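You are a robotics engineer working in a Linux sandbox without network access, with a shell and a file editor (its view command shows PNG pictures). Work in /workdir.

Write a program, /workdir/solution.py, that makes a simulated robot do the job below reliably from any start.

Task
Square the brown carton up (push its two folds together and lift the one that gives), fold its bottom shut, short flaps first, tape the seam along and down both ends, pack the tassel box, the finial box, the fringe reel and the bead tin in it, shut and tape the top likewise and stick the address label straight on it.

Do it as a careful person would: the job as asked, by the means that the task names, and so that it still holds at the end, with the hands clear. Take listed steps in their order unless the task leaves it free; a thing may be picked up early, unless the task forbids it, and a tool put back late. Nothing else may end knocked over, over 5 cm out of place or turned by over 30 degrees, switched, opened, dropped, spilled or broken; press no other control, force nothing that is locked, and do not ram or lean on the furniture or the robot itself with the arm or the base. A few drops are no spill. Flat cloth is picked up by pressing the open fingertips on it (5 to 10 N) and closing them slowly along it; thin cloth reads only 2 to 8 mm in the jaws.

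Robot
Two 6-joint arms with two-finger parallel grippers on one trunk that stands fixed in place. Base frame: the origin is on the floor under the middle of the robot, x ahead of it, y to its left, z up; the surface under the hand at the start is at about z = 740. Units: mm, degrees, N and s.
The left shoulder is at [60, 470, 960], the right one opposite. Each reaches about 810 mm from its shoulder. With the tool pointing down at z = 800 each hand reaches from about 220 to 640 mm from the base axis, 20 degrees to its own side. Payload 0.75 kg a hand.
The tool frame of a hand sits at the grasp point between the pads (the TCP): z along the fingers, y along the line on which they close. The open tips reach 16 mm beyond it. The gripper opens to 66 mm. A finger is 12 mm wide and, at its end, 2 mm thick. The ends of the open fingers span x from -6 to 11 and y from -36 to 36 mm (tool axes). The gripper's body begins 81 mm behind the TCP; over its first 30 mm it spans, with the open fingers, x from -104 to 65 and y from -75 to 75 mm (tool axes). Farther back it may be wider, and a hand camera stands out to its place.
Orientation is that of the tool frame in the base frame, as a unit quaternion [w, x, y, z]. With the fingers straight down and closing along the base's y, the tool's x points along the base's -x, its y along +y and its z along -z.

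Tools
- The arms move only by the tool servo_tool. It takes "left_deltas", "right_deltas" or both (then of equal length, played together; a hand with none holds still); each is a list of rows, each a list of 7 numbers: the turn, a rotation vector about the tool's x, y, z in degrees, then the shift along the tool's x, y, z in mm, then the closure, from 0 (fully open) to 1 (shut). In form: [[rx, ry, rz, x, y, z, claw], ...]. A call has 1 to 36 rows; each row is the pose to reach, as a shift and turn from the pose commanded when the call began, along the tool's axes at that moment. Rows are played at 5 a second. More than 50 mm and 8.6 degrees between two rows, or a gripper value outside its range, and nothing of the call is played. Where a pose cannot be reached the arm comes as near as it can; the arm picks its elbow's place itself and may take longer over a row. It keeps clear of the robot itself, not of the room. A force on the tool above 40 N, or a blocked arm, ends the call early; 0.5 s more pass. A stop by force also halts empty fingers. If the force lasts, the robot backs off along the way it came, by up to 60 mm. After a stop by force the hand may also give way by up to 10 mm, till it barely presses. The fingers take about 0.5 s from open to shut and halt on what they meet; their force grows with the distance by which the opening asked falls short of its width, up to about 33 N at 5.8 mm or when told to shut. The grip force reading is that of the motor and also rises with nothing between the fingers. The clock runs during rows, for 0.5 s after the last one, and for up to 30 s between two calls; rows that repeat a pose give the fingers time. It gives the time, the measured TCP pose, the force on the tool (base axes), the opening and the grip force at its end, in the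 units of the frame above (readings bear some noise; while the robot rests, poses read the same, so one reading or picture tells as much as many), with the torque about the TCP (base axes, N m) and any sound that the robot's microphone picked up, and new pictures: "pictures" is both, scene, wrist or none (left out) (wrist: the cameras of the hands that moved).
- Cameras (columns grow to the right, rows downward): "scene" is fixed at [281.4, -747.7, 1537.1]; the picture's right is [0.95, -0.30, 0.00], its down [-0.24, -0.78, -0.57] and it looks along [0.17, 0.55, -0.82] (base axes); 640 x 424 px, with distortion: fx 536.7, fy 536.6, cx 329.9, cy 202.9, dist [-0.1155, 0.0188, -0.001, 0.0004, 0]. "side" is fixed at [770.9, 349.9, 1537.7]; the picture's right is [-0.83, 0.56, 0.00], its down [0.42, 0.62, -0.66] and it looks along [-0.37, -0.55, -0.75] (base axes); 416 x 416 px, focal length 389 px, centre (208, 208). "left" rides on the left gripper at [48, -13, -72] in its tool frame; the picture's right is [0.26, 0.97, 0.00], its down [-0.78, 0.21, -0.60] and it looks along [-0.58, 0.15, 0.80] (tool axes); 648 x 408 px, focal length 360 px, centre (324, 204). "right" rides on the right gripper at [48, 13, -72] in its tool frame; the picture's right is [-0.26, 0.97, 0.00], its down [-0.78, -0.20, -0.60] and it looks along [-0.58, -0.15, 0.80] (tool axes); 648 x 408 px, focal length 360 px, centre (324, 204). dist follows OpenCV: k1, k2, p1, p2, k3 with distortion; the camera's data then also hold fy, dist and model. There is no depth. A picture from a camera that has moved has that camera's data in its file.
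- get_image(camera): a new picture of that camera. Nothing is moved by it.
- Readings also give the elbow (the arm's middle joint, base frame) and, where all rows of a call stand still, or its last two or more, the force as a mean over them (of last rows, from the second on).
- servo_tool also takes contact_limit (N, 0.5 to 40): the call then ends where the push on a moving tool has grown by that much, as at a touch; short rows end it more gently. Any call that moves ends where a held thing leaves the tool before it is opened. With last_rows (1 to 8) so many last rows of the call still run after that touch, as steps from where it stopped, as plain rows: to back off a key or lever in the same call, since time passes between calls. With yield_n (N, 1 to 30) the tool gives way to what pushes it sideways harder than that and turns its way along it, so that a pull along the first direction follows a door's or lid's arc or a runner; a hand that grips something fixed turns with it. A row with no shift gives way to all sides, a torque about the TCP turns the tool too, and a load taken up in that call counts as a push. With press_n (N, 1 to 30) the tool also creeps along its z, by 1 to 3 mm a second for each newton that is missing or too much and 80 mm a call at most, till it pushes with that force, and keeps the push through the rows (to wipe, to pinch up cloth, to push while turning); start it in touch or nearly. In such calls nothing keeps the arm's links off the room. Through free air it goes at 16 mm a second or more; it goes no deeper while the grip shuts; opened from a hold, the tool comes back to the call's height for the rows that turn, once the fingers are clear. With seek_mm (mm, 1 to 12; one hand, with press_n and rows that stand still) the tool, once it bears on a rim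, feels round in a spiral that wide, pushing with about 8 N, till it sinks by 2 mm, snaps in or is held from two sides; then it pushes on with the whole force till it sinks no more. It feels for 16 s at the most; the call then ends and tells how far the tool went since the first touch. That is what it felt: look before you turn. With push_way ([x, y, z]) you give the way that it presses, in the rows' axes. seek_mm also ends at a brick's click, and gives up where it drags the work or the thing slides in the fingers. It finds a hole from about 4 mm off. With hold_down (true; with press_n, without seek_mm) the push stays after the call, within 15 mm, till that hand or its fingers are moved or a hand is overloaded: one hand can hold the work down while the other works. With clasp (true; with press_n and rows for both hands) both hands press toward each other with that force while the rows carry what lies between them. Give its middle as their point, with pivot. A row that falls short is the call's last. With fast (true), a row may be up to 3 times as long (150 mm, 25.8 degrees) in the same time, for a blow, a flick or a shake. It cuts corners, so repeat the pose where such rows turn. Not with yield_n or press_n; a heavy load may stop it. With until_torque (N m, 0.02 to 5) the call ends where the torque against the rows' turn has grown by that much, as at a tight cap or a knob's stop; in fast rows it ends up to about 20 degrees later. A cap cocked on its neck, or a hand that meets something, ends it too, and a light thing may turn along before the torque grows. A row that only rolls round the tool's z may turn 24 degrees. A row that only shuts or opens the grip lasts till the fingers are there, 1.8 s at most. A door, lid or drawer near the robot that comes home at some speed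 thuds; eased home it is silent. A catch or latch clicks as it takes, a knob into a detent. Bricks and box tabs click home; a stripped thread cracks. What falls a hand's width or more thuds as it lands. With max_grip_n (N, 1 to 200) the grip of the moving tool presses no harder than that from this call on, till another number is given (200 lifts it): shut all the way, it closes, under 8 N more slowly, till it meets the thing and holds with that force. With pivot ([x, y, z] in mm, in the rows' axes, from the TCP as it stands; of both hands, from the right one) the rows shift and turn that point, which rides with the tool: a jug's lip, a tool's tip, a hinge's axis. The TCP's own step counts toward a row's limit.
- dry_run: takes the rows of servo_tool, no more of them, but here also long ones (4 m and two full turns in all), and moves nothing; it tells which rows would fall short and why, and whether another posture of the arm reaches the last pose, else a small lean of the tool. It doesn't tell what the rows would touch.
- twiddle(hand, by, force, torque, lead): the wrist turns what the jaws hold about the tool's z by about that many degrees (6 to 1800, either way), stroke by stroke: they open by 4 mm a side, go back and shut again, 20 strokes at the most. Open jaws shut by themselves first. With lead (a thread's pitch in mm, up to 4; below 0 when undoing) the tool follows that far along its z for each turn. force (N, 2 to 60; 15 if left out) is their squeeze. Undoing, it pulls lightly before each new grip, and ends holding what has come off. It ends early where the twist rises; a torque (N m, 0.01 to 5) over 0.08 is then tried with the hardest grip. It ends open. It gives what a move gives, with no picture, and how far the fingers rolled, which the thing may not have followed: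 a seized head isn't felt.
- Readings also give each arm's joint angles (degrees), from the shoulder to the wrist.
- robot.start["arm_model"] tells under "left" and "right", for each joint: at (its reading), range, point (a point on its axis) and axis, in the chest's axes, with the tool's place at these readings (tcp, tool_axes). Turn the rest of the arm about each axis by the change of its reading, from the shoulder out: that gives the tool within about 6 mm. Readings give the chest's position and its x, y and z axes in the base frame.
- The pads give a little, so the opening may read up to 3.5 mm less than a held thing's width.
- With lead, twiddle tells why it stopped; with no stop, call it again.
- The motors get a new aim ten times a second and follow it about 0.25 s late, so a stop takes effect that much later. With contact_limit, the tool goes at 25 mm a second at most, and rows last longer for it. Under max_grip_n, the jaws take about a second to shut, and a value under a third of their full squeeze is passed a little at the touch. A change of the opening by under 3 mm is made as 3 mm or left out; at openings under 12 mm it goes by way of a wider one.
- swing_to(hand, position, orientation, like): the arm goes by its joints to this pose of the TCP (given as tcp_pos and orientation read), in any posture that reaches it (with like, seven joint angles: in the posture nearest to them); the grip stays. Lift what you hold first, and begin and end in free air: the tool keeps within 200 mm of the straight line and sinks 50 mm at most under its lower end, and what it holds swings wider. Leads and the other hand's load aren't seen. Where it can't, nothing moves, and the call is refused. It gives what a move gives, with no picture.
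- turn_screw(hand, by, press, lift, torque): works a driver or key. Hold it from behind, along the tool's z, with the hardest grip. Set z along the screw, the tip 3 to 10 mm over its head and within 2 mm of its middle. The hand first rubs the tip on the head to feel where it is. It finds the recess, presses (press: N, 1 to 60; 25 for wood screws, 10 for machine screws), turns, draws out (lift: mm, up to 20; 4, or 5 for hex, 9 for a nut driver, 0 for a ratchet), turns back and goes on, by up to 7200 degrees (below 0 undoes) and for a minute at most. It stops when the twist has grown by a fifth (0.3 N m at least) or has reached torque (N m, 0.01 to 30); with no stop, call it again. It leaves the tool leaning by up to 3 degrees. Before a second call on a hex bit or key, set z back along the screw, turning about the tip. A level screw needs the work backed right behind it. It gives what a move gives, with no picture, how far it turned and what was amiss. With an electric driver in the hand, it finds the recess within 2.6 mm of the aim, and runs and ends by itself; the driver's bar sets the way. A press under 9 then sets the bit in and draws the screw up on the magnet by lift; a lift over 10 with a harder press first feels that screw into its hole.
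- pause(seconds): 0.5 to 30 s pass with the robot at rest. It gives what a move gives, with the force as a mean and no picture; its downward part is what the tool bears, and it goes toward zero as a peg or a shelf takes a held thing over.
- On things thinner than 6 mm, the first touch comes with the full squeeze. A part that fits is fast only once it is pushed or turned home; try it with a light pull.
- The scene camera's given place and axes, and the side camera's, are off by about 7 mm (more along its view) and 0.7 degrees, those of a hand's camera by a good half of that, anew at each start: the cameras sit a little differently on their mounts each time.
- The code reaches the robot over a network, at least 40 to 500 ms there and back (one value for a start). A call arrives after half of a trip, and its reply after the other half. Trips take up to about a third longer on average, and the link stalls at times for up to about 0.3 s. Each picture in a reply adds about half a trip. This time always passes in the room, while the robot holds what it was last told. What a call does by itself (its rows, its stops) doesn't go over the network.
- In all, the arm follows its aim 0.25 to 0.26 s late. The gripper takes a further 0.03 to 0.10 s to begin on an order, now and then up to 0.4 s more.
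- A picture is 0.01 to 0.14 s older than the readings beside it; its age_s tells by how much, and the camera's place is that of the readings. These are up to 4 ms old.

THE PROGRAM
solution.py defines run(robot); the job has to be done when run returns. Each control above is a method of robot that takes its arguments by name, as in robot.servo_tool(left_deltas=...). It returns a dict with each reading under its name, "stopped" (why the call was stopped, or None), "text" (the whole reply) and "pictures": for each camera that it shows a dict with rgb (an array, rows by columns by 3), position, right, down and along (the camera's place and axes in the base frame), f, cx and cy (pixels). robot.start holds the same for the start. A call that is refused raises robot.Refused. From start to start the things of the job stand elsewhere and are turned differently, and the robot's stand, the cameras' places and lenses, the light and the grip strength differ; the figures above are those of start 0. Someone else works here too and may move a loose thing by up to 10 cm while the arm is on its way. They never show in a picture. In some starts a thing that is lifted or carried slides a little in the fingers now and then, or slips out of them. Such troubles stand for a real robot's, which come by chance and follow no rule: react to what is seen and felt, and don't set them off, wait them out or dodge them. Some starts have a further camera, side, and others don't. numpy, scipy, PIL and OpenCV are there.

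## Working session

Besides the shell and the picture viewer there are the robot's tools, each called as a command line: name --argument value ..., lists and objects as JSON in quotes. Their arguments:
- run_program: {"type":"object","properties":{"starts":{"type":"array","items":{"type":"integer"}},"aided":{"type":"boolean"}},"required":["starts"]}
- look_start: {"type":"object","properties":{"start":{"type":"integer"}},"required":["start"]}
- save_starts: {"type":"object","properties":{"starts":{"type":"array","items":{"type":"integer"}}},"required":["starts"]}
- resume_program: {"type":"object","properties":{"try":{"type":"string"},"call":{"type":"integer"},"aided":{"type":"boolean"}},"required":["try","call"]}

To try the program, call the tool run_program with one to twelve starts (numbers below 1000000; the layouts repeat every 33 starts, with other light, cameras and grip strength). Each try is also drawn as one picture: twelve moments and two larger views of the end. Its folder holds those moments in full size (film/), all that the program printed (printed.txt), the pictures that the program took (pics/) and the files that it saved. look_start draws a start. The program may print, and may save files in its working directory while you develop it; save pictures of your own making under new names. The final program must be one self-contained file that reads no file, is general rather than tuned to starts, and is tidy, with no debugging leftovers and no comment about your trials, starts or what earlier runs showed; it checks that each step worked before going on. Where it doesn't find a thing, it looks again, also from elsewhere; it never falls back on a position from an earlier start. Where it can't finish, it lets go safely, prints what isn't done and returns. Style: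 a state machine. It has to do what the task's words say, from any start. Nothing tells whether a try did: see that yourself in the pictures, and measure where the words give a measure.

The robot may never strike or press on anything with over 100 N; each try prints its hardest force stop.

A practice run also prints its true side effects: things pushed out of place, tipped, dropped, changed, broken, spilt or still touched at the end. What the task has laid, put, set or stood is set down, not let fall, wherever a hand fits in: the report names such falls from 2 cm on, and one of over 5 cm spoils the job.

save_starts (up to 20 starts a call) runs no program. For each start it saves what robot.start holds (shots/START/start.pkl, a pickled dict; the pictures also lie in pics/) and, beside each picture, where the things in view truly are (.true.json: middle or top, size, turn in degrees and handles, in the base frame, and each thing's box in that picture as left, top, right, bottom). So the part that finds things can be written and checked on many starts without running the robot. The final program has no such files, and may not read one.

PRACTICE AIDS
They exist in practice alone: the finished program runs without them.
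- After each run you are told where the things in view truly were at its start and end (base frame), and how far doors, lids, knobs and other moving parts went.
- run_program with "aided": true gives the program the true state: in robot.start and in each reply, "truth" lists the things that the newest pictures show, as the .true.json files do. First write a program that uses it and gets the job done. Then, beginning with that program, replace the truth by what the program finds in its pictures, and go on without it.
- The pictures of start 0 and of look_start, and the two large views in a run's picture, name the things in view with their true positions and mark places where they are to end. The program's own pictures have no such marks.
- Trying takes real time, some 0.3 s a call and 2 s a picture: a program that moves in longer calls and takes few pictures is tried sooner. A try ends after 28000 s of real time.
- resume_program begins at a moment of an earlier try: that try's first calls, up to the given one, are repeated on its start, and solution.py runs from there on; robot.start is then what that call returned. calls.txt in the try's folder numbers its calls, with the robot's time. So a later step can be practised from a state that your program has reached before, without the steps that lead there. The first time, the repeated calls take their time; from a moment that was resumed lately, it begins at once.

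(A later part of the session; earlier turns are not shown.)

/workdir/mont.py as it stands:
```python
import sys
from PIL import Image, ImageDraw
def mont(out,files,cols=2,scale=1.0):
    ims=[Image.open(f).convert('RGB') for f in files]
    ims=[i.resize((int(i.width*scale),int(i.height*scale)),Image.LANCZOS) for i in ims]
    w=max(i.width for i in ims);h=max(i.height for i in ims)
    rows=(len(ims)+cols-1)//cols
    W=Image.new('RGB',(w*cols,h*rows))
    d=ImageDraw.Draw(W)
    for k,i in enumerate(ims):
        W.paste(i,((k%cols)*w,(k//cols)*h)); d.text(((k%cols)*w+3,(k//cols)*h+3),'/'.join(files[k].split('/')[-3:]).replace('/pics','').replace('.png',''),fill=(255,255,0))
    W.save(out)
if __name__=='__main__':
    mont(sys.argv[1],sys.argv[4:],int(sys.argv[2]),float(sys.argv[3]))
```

View /workdir/v/a.png

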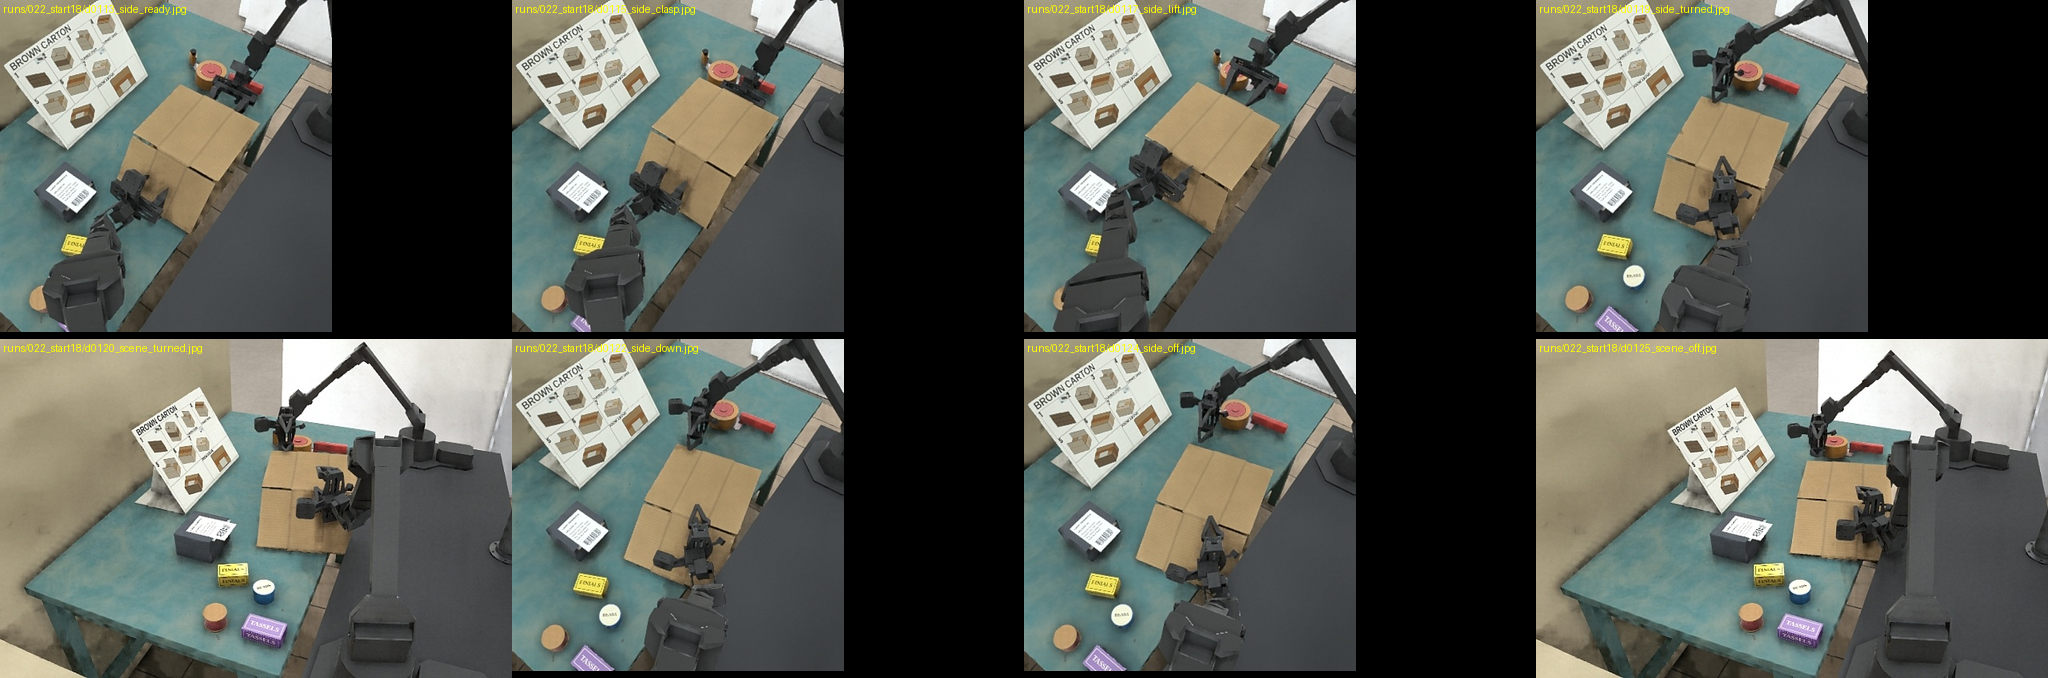

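```bash
cd /workdir && cat src/10_geometry.py && cat src/20_arms.py
```

```text
import numpy as np
import cv2
from scipy.ndimage import map_coordinates
from scipy.optimize import least_squares
from scipy.spatial.transform import Rotation

# ---------------------------------------------------------------- geometry

TABLE = 740.0
HANDS = ("left", "right")
UP = np.array([0.0, 0.0, 1.0])


def vec(*values):
    return np.array(values, float)


def unit(v):
    return np.asarray(v, float) / np.linalg.norm(v)


def wrap(angle, period=360.0):
    return (angle + period / 2) % period - period / 2


def cos_sin(angle):
    return np.cos(np.radians(angle)), np.sin(np.radians(angle))


def heading(angle):
    return vec(*cos_sin(angle), 0)


def azimuth(v):
    return np.degrees(np.arctan2(v[1], v[0]))


def rot_x(angle):
    c, s = cos_sin(angle)
    return np.array([[1, 0, 0], [0, c, -s], [0, s, c]])


def rot_y(angle):
    c, s = cos_sin(angle)
    return np.array([[c, 0, s], [0, 1, 0], [-s, 0, c]])


def rot_z(angle):
    c, s = cos_sin(angle)
    return np.array([[c, -s, 0], [s, c, 0], [0, 0, 1]])


def turn(rotvec):
    return cv2.Rodrigues(np.radians(np.asarray(rotvec, float)))[0]


def rotvec_of(matrix):
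    return np.degrees(Rotation.from_matrix(matrix).as_rotvec())


def from_quaternion(q):
    return Rotation.from_quat([q[1], q[2], q[3], q[0]]).as_matrix()


def to_quaternion(matrix):
    x, y, z, w = Rotation.from_matrix(matrix).as_quat()
    return [float(w), float(x), float(y), float(z)]


def axes_zy(z, y):
    """Axes with the given z, and y as near to the given one as it can be."""
    z = unit(z)
    y = unit(np.asarray(y, float) - z * np.dot(y, z))
    return np.column_stack([np.cross(y, z), y, z])


def aim(towards, lean, roll=0.0):
    """Tool axes: fingers down, leaning towards an azimuth, then rolled."""
    return rot_z(towards) @ rot_y(180 - lean) @ rot_z(roll)


class Pose:
    """A place and axes; poses chain with @ and map points by being called."""

    def __init__(self, p, R=None):
        self.p = np.array(p, float)
        self.R = np.eye(3) if R is None else R

    def __matmul__(self, other):
        return Pose(self.p + self.R @ other.p, self.R @ other.R)

    def __call__(self, points):
        return np.asarray(points, float) @ self.R.T + self.p

    def inverse(self):
        return Pose(-self.R.T @ self.p, self.R.T)

    def shifted(self, by):
        return Pose(self.p + by, self.R)

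    def blend(self, other, t):
        return Pose(self.p + t * (other.p - self.p), self.R @ turn(t * rotvec_of(self.R.T @ other.R)))

    def apart(self, other):
        return np.linalg.norm(other.p - self.p), np.linalg.norm(rotvec_of(self.R.T @ other.R))

    @property
    def yaw(self):
        return azimuth(self.R[:, 0])


class Trouble(Exception):
    """A step did not work."""
# ---------------------------------------------------------------- arms

UPPER_ARM = vec(60, 0, 300)
FOREARM = 300.0
HAND_LENGTH = 199.7
TIP = 16.0
OPENING = 66.0
JOINT_LOW = vec(-175, -104, 11.3, -175, -105, -175)
JOINT_HIGH = vec(175, 70, 178, 175, 126, 175)
GIVE = vec(0.3, 0.162, 0.165, 0.9, 0.62, 2.6)  # degrees that a joint yields to one N m
DRAG = vec(0.22, 0.55, 0.40, 0.11, 0.07, 0.27)  # degrees that it trails by its friction


class Way:
    """A waypoint of one hand; what is left out stays, except the push, which ends."""

    def __init__(self, pose=None, gap=None, push=(0, 0, 0)):
        self.pose, self.gap, self.push = pose, gap, vec(*push)


def tip_at(point, axes):
    """The TCP pose that has the fingertips at a point."""
    return Pose(vec(*point) - TIP * axes[:, 2], axes)


class Arm:
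    """One arm: its kinematics, the errors of its readings and what it was last told."""

    def __init__(self, name):
        self.name = name
        self.side = 1 if name == "right" else -1
        self.shoulder = vec(60, -470 * self.side, 960)
        self.errors = np.zeros(15)  # joint zeros, base shift, camera shift, camera turn
        self.read = self.sent = self.goal = None
        self.gap = self.gap_goal = OPENING
        self.force = np.zeros(3)
        self.push = np.zeros(3)
        self.trail = np.zeros(6)
        self.load = (0.0, np.zeros(3))  # weight in N and its place in the tool's axes

    def chain(self, q):
        """Joint axes, points on them and the TCP pose of the ideal arm."""
        s = self.side
        base = rot_z(s * q[0])
        elbow = self.shoulder + base @ rot_y(q[1]) @ UPPER_ARM
        fore = base @ rot_y(q[1] + q[2])
        wrist = elbow + FOREARM * fore[:, 2]
        rolled = fore @ rot_z(s * q[3])
        tool = rolled @ rot_y(q[4]) @ rot_z(s * q[5])
        axes = np.array([s * UP, base[:, 1], base[:, 1], s * fore[:, 2], rolled[:, 1], s * tool[:, 2]])
        points = np.array([self.shoulder, self.shoulder, elbow, wrist, wrist, wrist])
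        return axes, points, Pose(wrist + HAND_LENGTH * tool[:, 2], tool)

    def forward(self, q):
        return self.chain(q)[2]

    def inverse(self, pose, near=None):
        """Joint angles of the ideal arm; beyond its reach, those of the stretched arm."""
        s = self.side
        w = pose.p - HAND_LENGTH * pose.R[:, 2] - self.shoulder
        upper = np.linalg.norm(UPPER_ARM)
        kink = np.degrees(np.arctan2(UPPER_ARM[0], UPPER_ARM[2]))
        c = (w @ w - upper ** 2 - FOREARM ** 2) / (2 * upper * FOREARM)
        bend = np.arccos(np.clip(c, -1, 1))
        lift = np.arctan2(np.hypot(w[0], w[1]), w[2])
        lift -= np.arctan2(FOREARM * np.sin(bend), upper + FOREARM * np.cos(bend))
        yaw, q2, q3 = azimuth(w), np.degrees(lift) - kink, np.degrees(bend) + kink
        m = (rot_z(yaw) @ rot_y(q2 + q3)).T @ pose.R
        q4, q6 = azimuth(m[:, 2]), azimuth((-m[2, 0], m[2, 1]))
        q5 = np.degrees(np.arccos(np.clip(m[2, 2], -1, 1)))
        both = [vec(s * yaw, q2, q3, s * q4, q5, s * q6),
                vec(s * yaw, q2, q3, s * wrap(q4 + 180), -q5, s * wrap(q6 + 180))]
        if near is None:
            return min(both, key=lambda q: abs(q[3]))
        for q in both:
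            q[[3, 5]] = near[[3, 5]] + wrap(q[[3, 5]] - near[[3, 5]])
        return min(both, key=lambda q: np.abs(q - near).sum())

    def true_pose(self, q, errors=None):
        errors = self.errors if errors is None else errors
        return self.forward(q + errors[:6]).shifted(errors[6:9])

    def joints_for(self, pose, near=None):
        """The joint readings at which the tool truly has this pose."""
        zeros = self.errors[:6]
        return self.inverse(pose.shifted(-self.errors[6:9]), None if near is None else near + zeros) - zeros

    def room(self, q):
        """Degrees left to the nearest joint limit; not over 0 if the arm is stretched out."""
        return min((q + self.errors[:6] - JOINT_LOW).min(), (q - JOINT_LOW).min(), (JOINT_HIGH - q).min())

    def postures(self, poses):
        """For each way of holding the wrist, the joint angles along a path of poses."""
        plain = self.joints_for(poses[0])
        flipped = plain * vec(1, 1, 1, 1, -1, 1) + vec(0, 0, 0, 180, 0, 180)
        flipped[[3, 5]] = wrap(flipped[[3, 5]])
        tracks = []
        for q in (plain, flipped):
            track = []
            for pose in poses:
                q = self.joints_for(pose, q)
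                track.append(q)
            tracks.append(np.array(track))
        return tracks

    @property
    def pose(self):
        return self.true_pose(self.read)

    @property
    def aimed(self):
        return self.true_pose(self.goal)

    def command_for(self, q, trail, push):
        """The pose to ask for, so that the soft joints come to q and press with the push."""
        axes, points, tool = self.chain(q)
        shoulder, elbow, wrist = points[1:4]
        loads = [(1, -7.85 * UP, shoulder + 0.65 * (elbow - shoulder)),
                 (2, -3.14 * UP, elbow + 0.35 * (wrist - elbow)),
                 (3, -3.92 * UP, elbow + 0.85 * (wrist - elbow)),
                 (4, -1.08 * UP, wrist + 45 * tool.R[:, 2]),
                 (5, -5.40 * UP, wrist + tool.R @ vec(-12, 0, 105)),
                 (5, -self.load[0] * UP, tool(self.load[1])),
                 (5, -push, tool((0, 0, TIP)))]
        torque = np.zeros(6)
        for last, force, place in loads:
            torque[:last + 1] += np.sum(np.cross(place - points, force) * axes, axis=1)[:last + 1] / 1000
        return self.forward(q - GIVE * torque + DRAG * trail)


class Robot:
    """Moves the hands along true poses in the base frame."""

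    def __init__(self, link):
        self.link = link
        self.arms = {name: Arm(name) for name in HANDS}
        self.left, self.right = self.arms["left"], self.arms["right"]
        self.note(link.start)
        for arm in self.arms.values():
            arm.goal = arm.read

    def note(self, reply):
        for name, arm in self.arms.items():
            if name + "_tcp_pos" in reply:
                pose = Pose(reply[name + "_tcp_pos"], from_quaternion(reply[name + "_orientation"]))
                joints = np.delete(vec(*reply[name + "_joint angles"]), 2)
                arm.read, arm.read_pose = joints, pose
                arm.gap, arm.force = reply[name + "_finger_gap"], vec(*reply[name + "_ft_force"])
        return reply

    def swing(self, arm, q):
        """Goes by the joints through free air; also settles what the commanded pose is."""
        pose = arm.command_for(q, np.zeros(6), np.zeros(3))
        try:
            reply = self.link.swing_to(hand=arm.name, position=pose.p.tolist(), orientation=to_quaternion(pose.R),
                                       like=np.insert(q, 2, 0).tolist())
        except self.link.Refused as why:
            raise Trouble(f"the {arm.name} arm cannot swing: {why}")
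        self.note(reply)
        arm.sent, arm.goal, arm.trail, arm.push = pose, q, np.zeros(6), np.zeros(3)
        if reply["stopped"]:
            arm.sent, arm.goal = arm.read_pose, arm.read
            raise Trouble(reply["stopped"])

    def plan(self, legs, speed, spin):
        """Rows of (joints, gap, push) for each hand that the legs name."""
        arms = [arm for arm in self.arms.values() if any(arm.name in leg for leg in legs)]
        now = {arm.name: (arm.goal, arm.gap_goal, arm.push) for arm in arms}
        rows = []
        for leg in legs:
            count, ends = leg.get("rows", 1), {}
            for arm in arms:
                q, gap, push = now[arm.name]
                way = leg.get(arm.name, Way(push=push))
                start = arm.true_pose(q)
                target = start if way.pose is None else way.pose
                by_joints = not isinstance(target, Pose)
                if by_joints:
                    track = [arm.true_pose(q + t * (target - q)) for t in np.linspace(0, 1, 9)]
                    shift, angle = 8 * np.max([a.apart(b) for a, b in zip(track, track[1:])], axis=0)
                else:
                    shift, angle = start.apart(target)
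                count = max(count, 5 * shift / leg.get("speed", speed), 5 * angle / leg.get("spin", spin))
                ends[arm.name] = (start, target, by_joints, gap if way.gap is None else way.gap, way.push)
            count = int(np.ceil(count - 1e-6))
            begin = dict(now)
            for t in np.arange(1, count + 1) / count:
                for arm in arms:
                    start, target, by_joints, gap, push = ends[arm.name]
                    q0, gap0, push0 = begin[arm.name]
                    q = q0 + t * (target - q0) if by_joints else arm.joints_for(start.blend(target, t), now[arm.name][0])
                    if (q < JOINT_LOW - 4).any() or (q > JOINT_HIGH + 2).any():
                        raise Trouble(f"the {arm.name} arm cannot reach {np.round(arm.true_pose(q).p)}")
                    now[arm.name] = (q, gap0 + t * (gap - gap0), push0 + t * (push - push0))
                rows.append(dict(now))
        return arms, rows

    def move(self, *legs, speed=150.0, spin=35.0, may_stop=False, **options):
        """Plays legs of the form {hand: Way}; a Way holds a pose or joint angles."""
        arms, rows = self.plan(legs, speed, spin)
        for first in range(0, len(rows), 36):
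            deltas = {}
            for arm in arms:
                origin = arm.sent.inverse()
                deltas[arm.name + "_deltas"] = lines = []
                for q, gap, push in (row[arm.name] for row in rows[first:first + 36]):
                    arm.trail = np.clip(arm.trail + (q - arm.goal) / (0.5 * DRAG), -1, 1)
                    arm.goal, arm.gap_goal, arm.push = q, gap, push
                    arm.sent = arm.command_for(q, arm.trail, push)
                    step = origin @ arm.sent
                    lines.append([*rotvec_of(step.R).tolist(), *step.p.tolist(),
                                  float(np.clip(1 - gap / OPENING, 0, 1))])
            reply = self.note(self.link.servo_tool(**deltas, **options))
            if reply["stopped"]:
                for arm in arms:
                    arm.sent, arm.goal, arm.push = arm.read_pose, arm.read, np.zeros(3)
                if not may_stop:
                    raise Trouble(reply["stopped"])
                break
        return reply

    def go(self, arm, *ways, **options):
        return self.move(*({arm.name: way if isinstance(way, Way) else Way(way)} for way in ways), **options)

    def set_gap(self, arm, gap, rows=3, **options):
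        return self.move({arm.name: Way(gap=gap, push=arm.push)}, {"rows": rows}, **options)
```

```bash
cd /workdir && cat dev/dev.py dev/g.py dev/e2.py mk.sh sh.sh; ls runs; ls dev lib
```

```text
# ---------------------------------------------------------------- dev helpers
import pickle, os, json
np.set_printoptions(precision=1,suppress=True,linewidth=200)
class Spy:
    "counts calls, keeps truth"
    def __init__(s,r): s.r=r; s.start=r.start; s.Refused=r.Refused; s.n=0; s.truth={}; s.fresh=set(); s.see(r.start); s.log=[]
    def see(s,r):
        if r.get('pictures'): s.fresh|={t['name'] for t in r.get('truth',[])}
        for t in r.get('truth',[]): s.truth[t['name']]=t
    def __getattr__(s,k):
        def f(**kw):
            s.n+=1; r=getattr(s.r,k)(**kw); s.see(r); s.last=r
            ex=[l for l in r['text'].split('\n') if not l.startswith(('time','left_','right_','chest','right joints','left joints','stops so far','taken'))]
            if ex: print('   !',s.n,k,[e[:170] for e in ex])
            return r
        return f
class Dev:
    def __init__(s,robot,state=None,cal=None):
        s.spy=Spy(robot); s.mem={}
        if state:
            import glob
            st=pickle.load(open(glob.glob(f'/workdir/runs/{state[0]:03d}_*/st{state[1]}.pkl')[0],'rb')); s.spy.n=state[1]; s.spy.truth={**st['truth'],**s.spy.truth}; s.mem=st['mem']
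            s.r=Robot.__new__(Robot); s.r.link=s.spy; s.r.arms={h:Arm(h) for h in HANDS}; s.r.left,s.r.right=s.r.arms['left'],s.r.arms['right']
            for h in HANDS: s.r.arms[h].__dict__.update(unpack(st['arms'][h]))
            s.mem=unpack(s.mem)
        else:
            s.r=Robot(s.spy)
            if cal is not None:
                C=json.load(open('/workdir/dev/cal.json'))[str(cal)]
                for h in HANDS: s.r.arms[h].errors=vec(*C[h])
            for a in s.r.arms.values(): s.r.swing(a,a.read)
    @property
    def T(s): return s.spy.truth
    def save(s,tag=''):
        pickle.dump({'arms':{h:pack(a.__dict__) for h,a in s.r.arms.items()},'truth':s.spy.truth,'mem':pack(s.mem)},open(f'st{s.spy.n}.pkl','wb')); print('== checkpoint',s.spy.n,tag)
    def show(s,hs=HANDS,tag=''):
        for h in hs:
            a=s.r.arms[h]; print(f'[{s.spy.n}] {tag} {h[0]} tip',a.pose((0,0,TIP)),'err',a.pose.p-a.aimed.p,rotvec_of(a.pose.R@a.aimed.R.T),'F',a.force,'gap',a.gap,'j',a.read.round().astype(int))
    def pic(s,*cams,tag=None):
        out=[]
        for c in cams:
            p=s.spy.get_image(camera=c)['pictures'][c]; out.append(p)
            cv2.imwrite(f'd{s.spy.n:04d}_{c}_{tag or ""}.jpg',p['rgb'][:,:,::-1],[1,95])
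        if tag is not None: s.carton(tag)
        return out
    def carton(s,tag=''):
        T=s.T; fr=s.spy.fresh; c=T.get('brown carton',{}); i=T.get('brown carton inside',{})
        o=' '.join(''.join(w[0] for w in n[13:].replace(' flap','').split())+f"={t['now']:.0f}" for n,t in sorted(T.items()) if 'now' in t and n in fr and n.startswith('brown'))
        print(f'[{s.spy.n}] {tag} F',*((c.get('centre'),c.get('yaw'),c.get('tilt')) if 'brown carton' in fr else '?'),'in',i.get('top'),i.get('yaw'),o); s.spy.fresh=set()
def pack(x):
    if isinstance(x,dict): return {k:pack(v) for k,v in x.items()}
    if isinstance(x,(list,tuple)): return type(x)(pack(v) for v in x)
    if type(x).__module__==Pose.__module__ and hasattr(x,'__dict__') and not callable(getattr(x,'__func__',None)): return {'__cls':type(x).__name__,'d':pack(x.__dict__)}
    return x
def unpack(x):
    if isinstance(x,dict):
        if '__cls' in x:
            o=globals()[x['__cls']].__new__(globals()[x['__cls']]); o.__dict__.update(unpack(x['d'])); return o
        return {k:unpack(v) for k,v in x.items()}
    if isinstance(x,(list,tuple)): return type(x)(unpack(v) for v in x)
    return x
def gun(d):
    g=d.T['red tape gun']; return {k:g[k] for k in ('centre','yaw','tilt','handles')}
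ROLLER=vec(141.5,-50.5,0)
def gun_at(p,az,phi):
    u=heading(az); c,s=cos_sin(phi); R=np.column_stack([-(c*u+s*UP),-s*u+c*UP,np.cross(UP,u)]); return Pose(vec(*p)-R@ROLLER,R)
def frame(d):
    i=d.T['brown carton inside']; C=Pose(vec(*i['top'])*vec(1,1,0),rot_z(i['yaw']+90)); return Pose(C((45,0,0)),C.R)
def lying(C,theta):
    c,s=cos_sin(theta); return C@Pose((0,-85*c,TABLE+2+83*s),np.array([[0,0,1],[1,0,0],[0,1,0.]]))
def clasp(K,s,beta,out=0,push=0,dz=0,gap=66):
    c,sn=cos_sin(beta); ax=axes_zy((-s*c,-sn,0),(0,0,s))
    return Way(K@tip_at((s*(120+6*abs(sn)+out),0,dz),ax),gap=gap,push=-s*push*K.R[:,0])
def both(K,bl,br,**k): return {'left':clasp(K,1,bl,**k),'right':clasp(K,-1,br,**k)}
def run(robot):
    d=Dev(robot,state=(15,111)); r=d.r; L,R=r.left,r.right
    K=lying(Pose((361,-154,0),rot_z(-1)),74)
    print(clasp(K,1,20).pose.R,clasp(K,-1,20).pose.R)
    up=both(K.shifted(vec(0,0,90)),20,20,out=50)
    r.move({h:Way(r.arms[h].joints_for(up[h].pose),gap=66) for h in HANDS},both(K,20,20,out=25)); d.show(); d.pic('side',tag='ready'); d.save()
    r.move(both(K,20,20),both(K,20,20,push=5),speed=40); d.show(); d.pic('side',tag='clasp')
    K1=K.shifted(vec(10,20,95))
    r.move(both(K1,20,20,push=5),speed=80); d.show(); d.pic('side',tag='lift'); d.save()
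    def Kt(t): return Pose(K1.p+t*vec(15,0,0),rot_z(40*t)@rot_y(90*t)@K.R)
    r.move(*[both(Kt(t),20-20*t,20-45*t,push=5) for t in np.linspace(0,1,7)[1:]],spin=30); d.show(); d.pic('side','scene',tag='turned'); d.save()
    K2=Pose((*Kt(1).p[:2],TABLE+136),Kt(1).R)
    r.move(both(K2,0,-25,push=5),speed=40); d.show(); d.pic('side',tag='down')
    r.move(both(K2,0,-25,out=30),speed=40); d.pic('side','scene',tag='off'); d.mem['K']=K2; d.save()
    for n,t in d.T.items():
        if n.startswith('brown'): print(n,t.get('centre'),t.get('now'))
#!/bin/bash
# mk.sh file... : solution.py = core sources + dev helpers + the experiment file(s)
cd /workdir; for f in src/[1-8]*.py dev/dev.py "$@"; do cat $f; echo; echo; done > solution.py; python3 -m py_compile solution.py
#!/bin/bash
# sh.sh run cols scale regex [a,b]: montage of a run's dev pictures (d*.jpg) -> v/a.png
cd /workdir; R=$(ls -d runs/$1* | tail -1); python3 mont.py v/a.png $2 $3 $(ls $R/d*.jpg | grep -E "$4" | sed -n "${5:-1,100}p")
003_start0
004_start0
005_start18
006_start1
006_start18
007_start18
008_start18
009_start18
010_start18
011_start18
012_start18
013_start18
014_start18
015_start18
016_start18
017_start18
018_start18
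019_start18
020_start18
021_start18
022_start18
dev:
cal.json
dev.py
e1.py
e2.py
g.py

lib:
__pycache__
cal0.py
cam.py
ex.py
kin.py
```

View /workdir/start0/pics/000_scene.png

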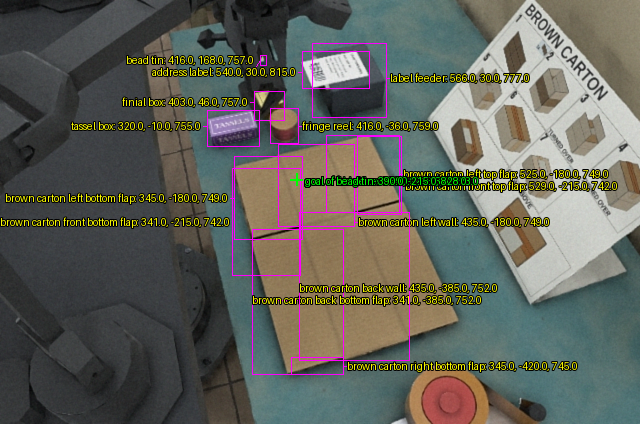

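```bash
cd /workdir && cat runs/022*/printed.txt | cut -c1-260 | head -30; ./sh.sh 022 3 1.0 'side' 1,3; cat /tmp/h.py; cat mont.py
```

```text
[[ 0.   1.  -0. ]
 [ 0.3 -0.  -0.9]
 [-0.9  0.  -0.3]] [[-0.  -1.   0. ]
 [-0.3  0.   0.9]
 [-0.9  0.  -0.3]]
[112]  l tip [365.3 -29.6 821. ] err [ 2.1  0.8 -0.8] [-0.2  0.1  0.2] F [-5.6  6.1  5.4] gap 63.6 j [ 43  44 100 -64 -48  34]
[112]  r tip [ 357.6 -323.5  821.5] err [-0.4  1.  -0.3] [0.  0.1 0. ] F [-4.6 -0.1  4.5] gap 66.0 j [ -11   32  132   74   72 -163]
[113] ready F [357.0, -99.0, 742.0] -90.0 0 in [316.0, -153.0, 828.0] -91.0 bb=0 bt=0 bw=128 fb=0 ft=0 lb=0 lt=-0 lw=52 rb=0 rt=0 rw=52
== checkpoint 113 
[114]  l tip [363.8 -56.8 825.9] err [ 1.  -1.4  3.9] [-0.7  0.1  0.2] F [-6.4  9.5  5.2] gap 63.6 j [ 46  45  95 -63 -46  36]
[114]  r tip [ 356.9 -298.4  820.4] err [-1.5  1.1 -1.4] [0.  0.2 0.1] F [ 4.  -2.9 -3.6] gap 66.0 j [  -6   32  132   79   70 -163]
[115] clasp F [355.0, -122.0, 749.0] -91.0 3 in [310.0, -116.0, 835.0] -91.0 bt=0 bw=132 ft=0 lb=0 lt=-0 lw=48 rb=0 rt=0 rw=48
[116]  l tip [370.9 -36.9 915.1] err [-1.7 -1.5 -1.7] [ 0.   0.3 -0.4] F [ 7.8 -6.9 -5.6] gap 63.6 j [ 43  32  98 -77 -44  52]
[116]  r tip [ 368.4 -281.2  916.1] err [-0.1 -1.7 -0.7] [ 0.1  0.  -0.3] F [-1.8 -1.1 -6.4] gap 66.0 j [  -2   14  132   77   73 -144]
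[117] lift F [358.0, -105.0, 750.0] -91.0 4 in [314.0, -98.0, 837.0] -91.0 bb=0 bt=0 bw=112 ft=0 lb=0 lt=-0 lw=68 rb=0 rt=0 rw=68
== checkpoint 117 
[118]  l tip [311.1 -64.9 916.7] err [2.6 0.6 2. ] [ 0.2 -0.4 -0. ] F [-1.   8.2  4.9] gap 63.6 j [ 72  36 111  28 -60  75]
[118]  r tip [ 459.4 -248.7  917.3] err [-4.7  2.7 -1.7] [0.4 0.4 1. ] F [-1.7 -1.3 -4.3] gap 66.0 j [  2  43  94  78  98 -48]
[120] turned F [325.0, -63.0, 742.0] -77.0 0 in [281.0, -73.0, 829.0] -77.0 bb=0 bt=1 bw=132 fb=0 ft=0 lb=0 lt=-0 lw=48 rt=-0 rw=48
== checkpoint 120 
[121]  l tip [311.4 -64.8 875.7] err [2.9 0.7 1.8] [-0.1  0.1  0.3] F [-1.3  7.7  5.9] gap 63.6 j [ 72  43 109  27 -65  78]
[121]  r tip [ 460.8 -248.6  878.9] err [-3.3  2.8  0.7] [ 0.2 -0.3  0.9] F [-7.9 -1.5  5.6] gap 66.0 j [  2  49  92  78  97 -52]
[122] down F [320.0, -33.0, 742.0] -78.0 0 in [281.0, -73.0, 829.0] -77.0 bb=0 bt=1 bw=149 fb=0 ft=0 lb=1 lt=-0 lw=31 rt=-0 rw=31
[125] off F [320.0, -33.0, 742.0] -78.0 0 in [276.0, -42.0, 828.0] -78.0 bb=0 bt=1 bw=149 fb=0 lb=1 lt=-0 lw=31 rt=-0 rw=31
== checkpoint 125 
brown carton [320.0, -33.0, 742.0] None
brown carton inside None None
brown carton front bottom flap [228.0, -53.0, 742.0] 0.1
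brown carton left wall [310.0, 15.0, 789.0] 31.1
brown carton left bottom flap [222.0, -5.0, 789.0] 0.7
import glob
for f in sorted(glob.glob('/workdir/src/[1-8]*.py')): exec(open(f).read())
np.set_printoptions(precision=0,suppress=True,linewidth=200)
L=Arm('left'); R=Arm('right')
import sys
from PIL import Image, ImageDraw
def mont(out,files,cols=2,scale=1.0):
    ims=[Image.open(f).convert('RGB') for f in files]
    ims=[i.resize((int(i.width*scale),int(i.height*scale)),Image.LANCZOS) for i in ims]
    w=max(i.width for i in ims);h=max(i.height for i in ims)
    rows=(len(ims)+cols-1)//cols
    W=Image.new('RGB',(w*cols,h*rows))
    d=ImageDraw.Draw(W)
    for k,i in enumerate(ims):
        W.paste(i,((k%cols)*w,(k//cols)*h)); d.text(((k%cols)*w+3,(k//cols)*h+3),'/'.join(files[k].split('/')[-3:]).replace('/pics','').replace('.png',''),fill=(255,255,0))
    W.save(out)
if __name__=='__main__':
    mont(sys.argv[1],sys.argv[4:],int(sys.argv[2]),float(sys.argv[3]))
```

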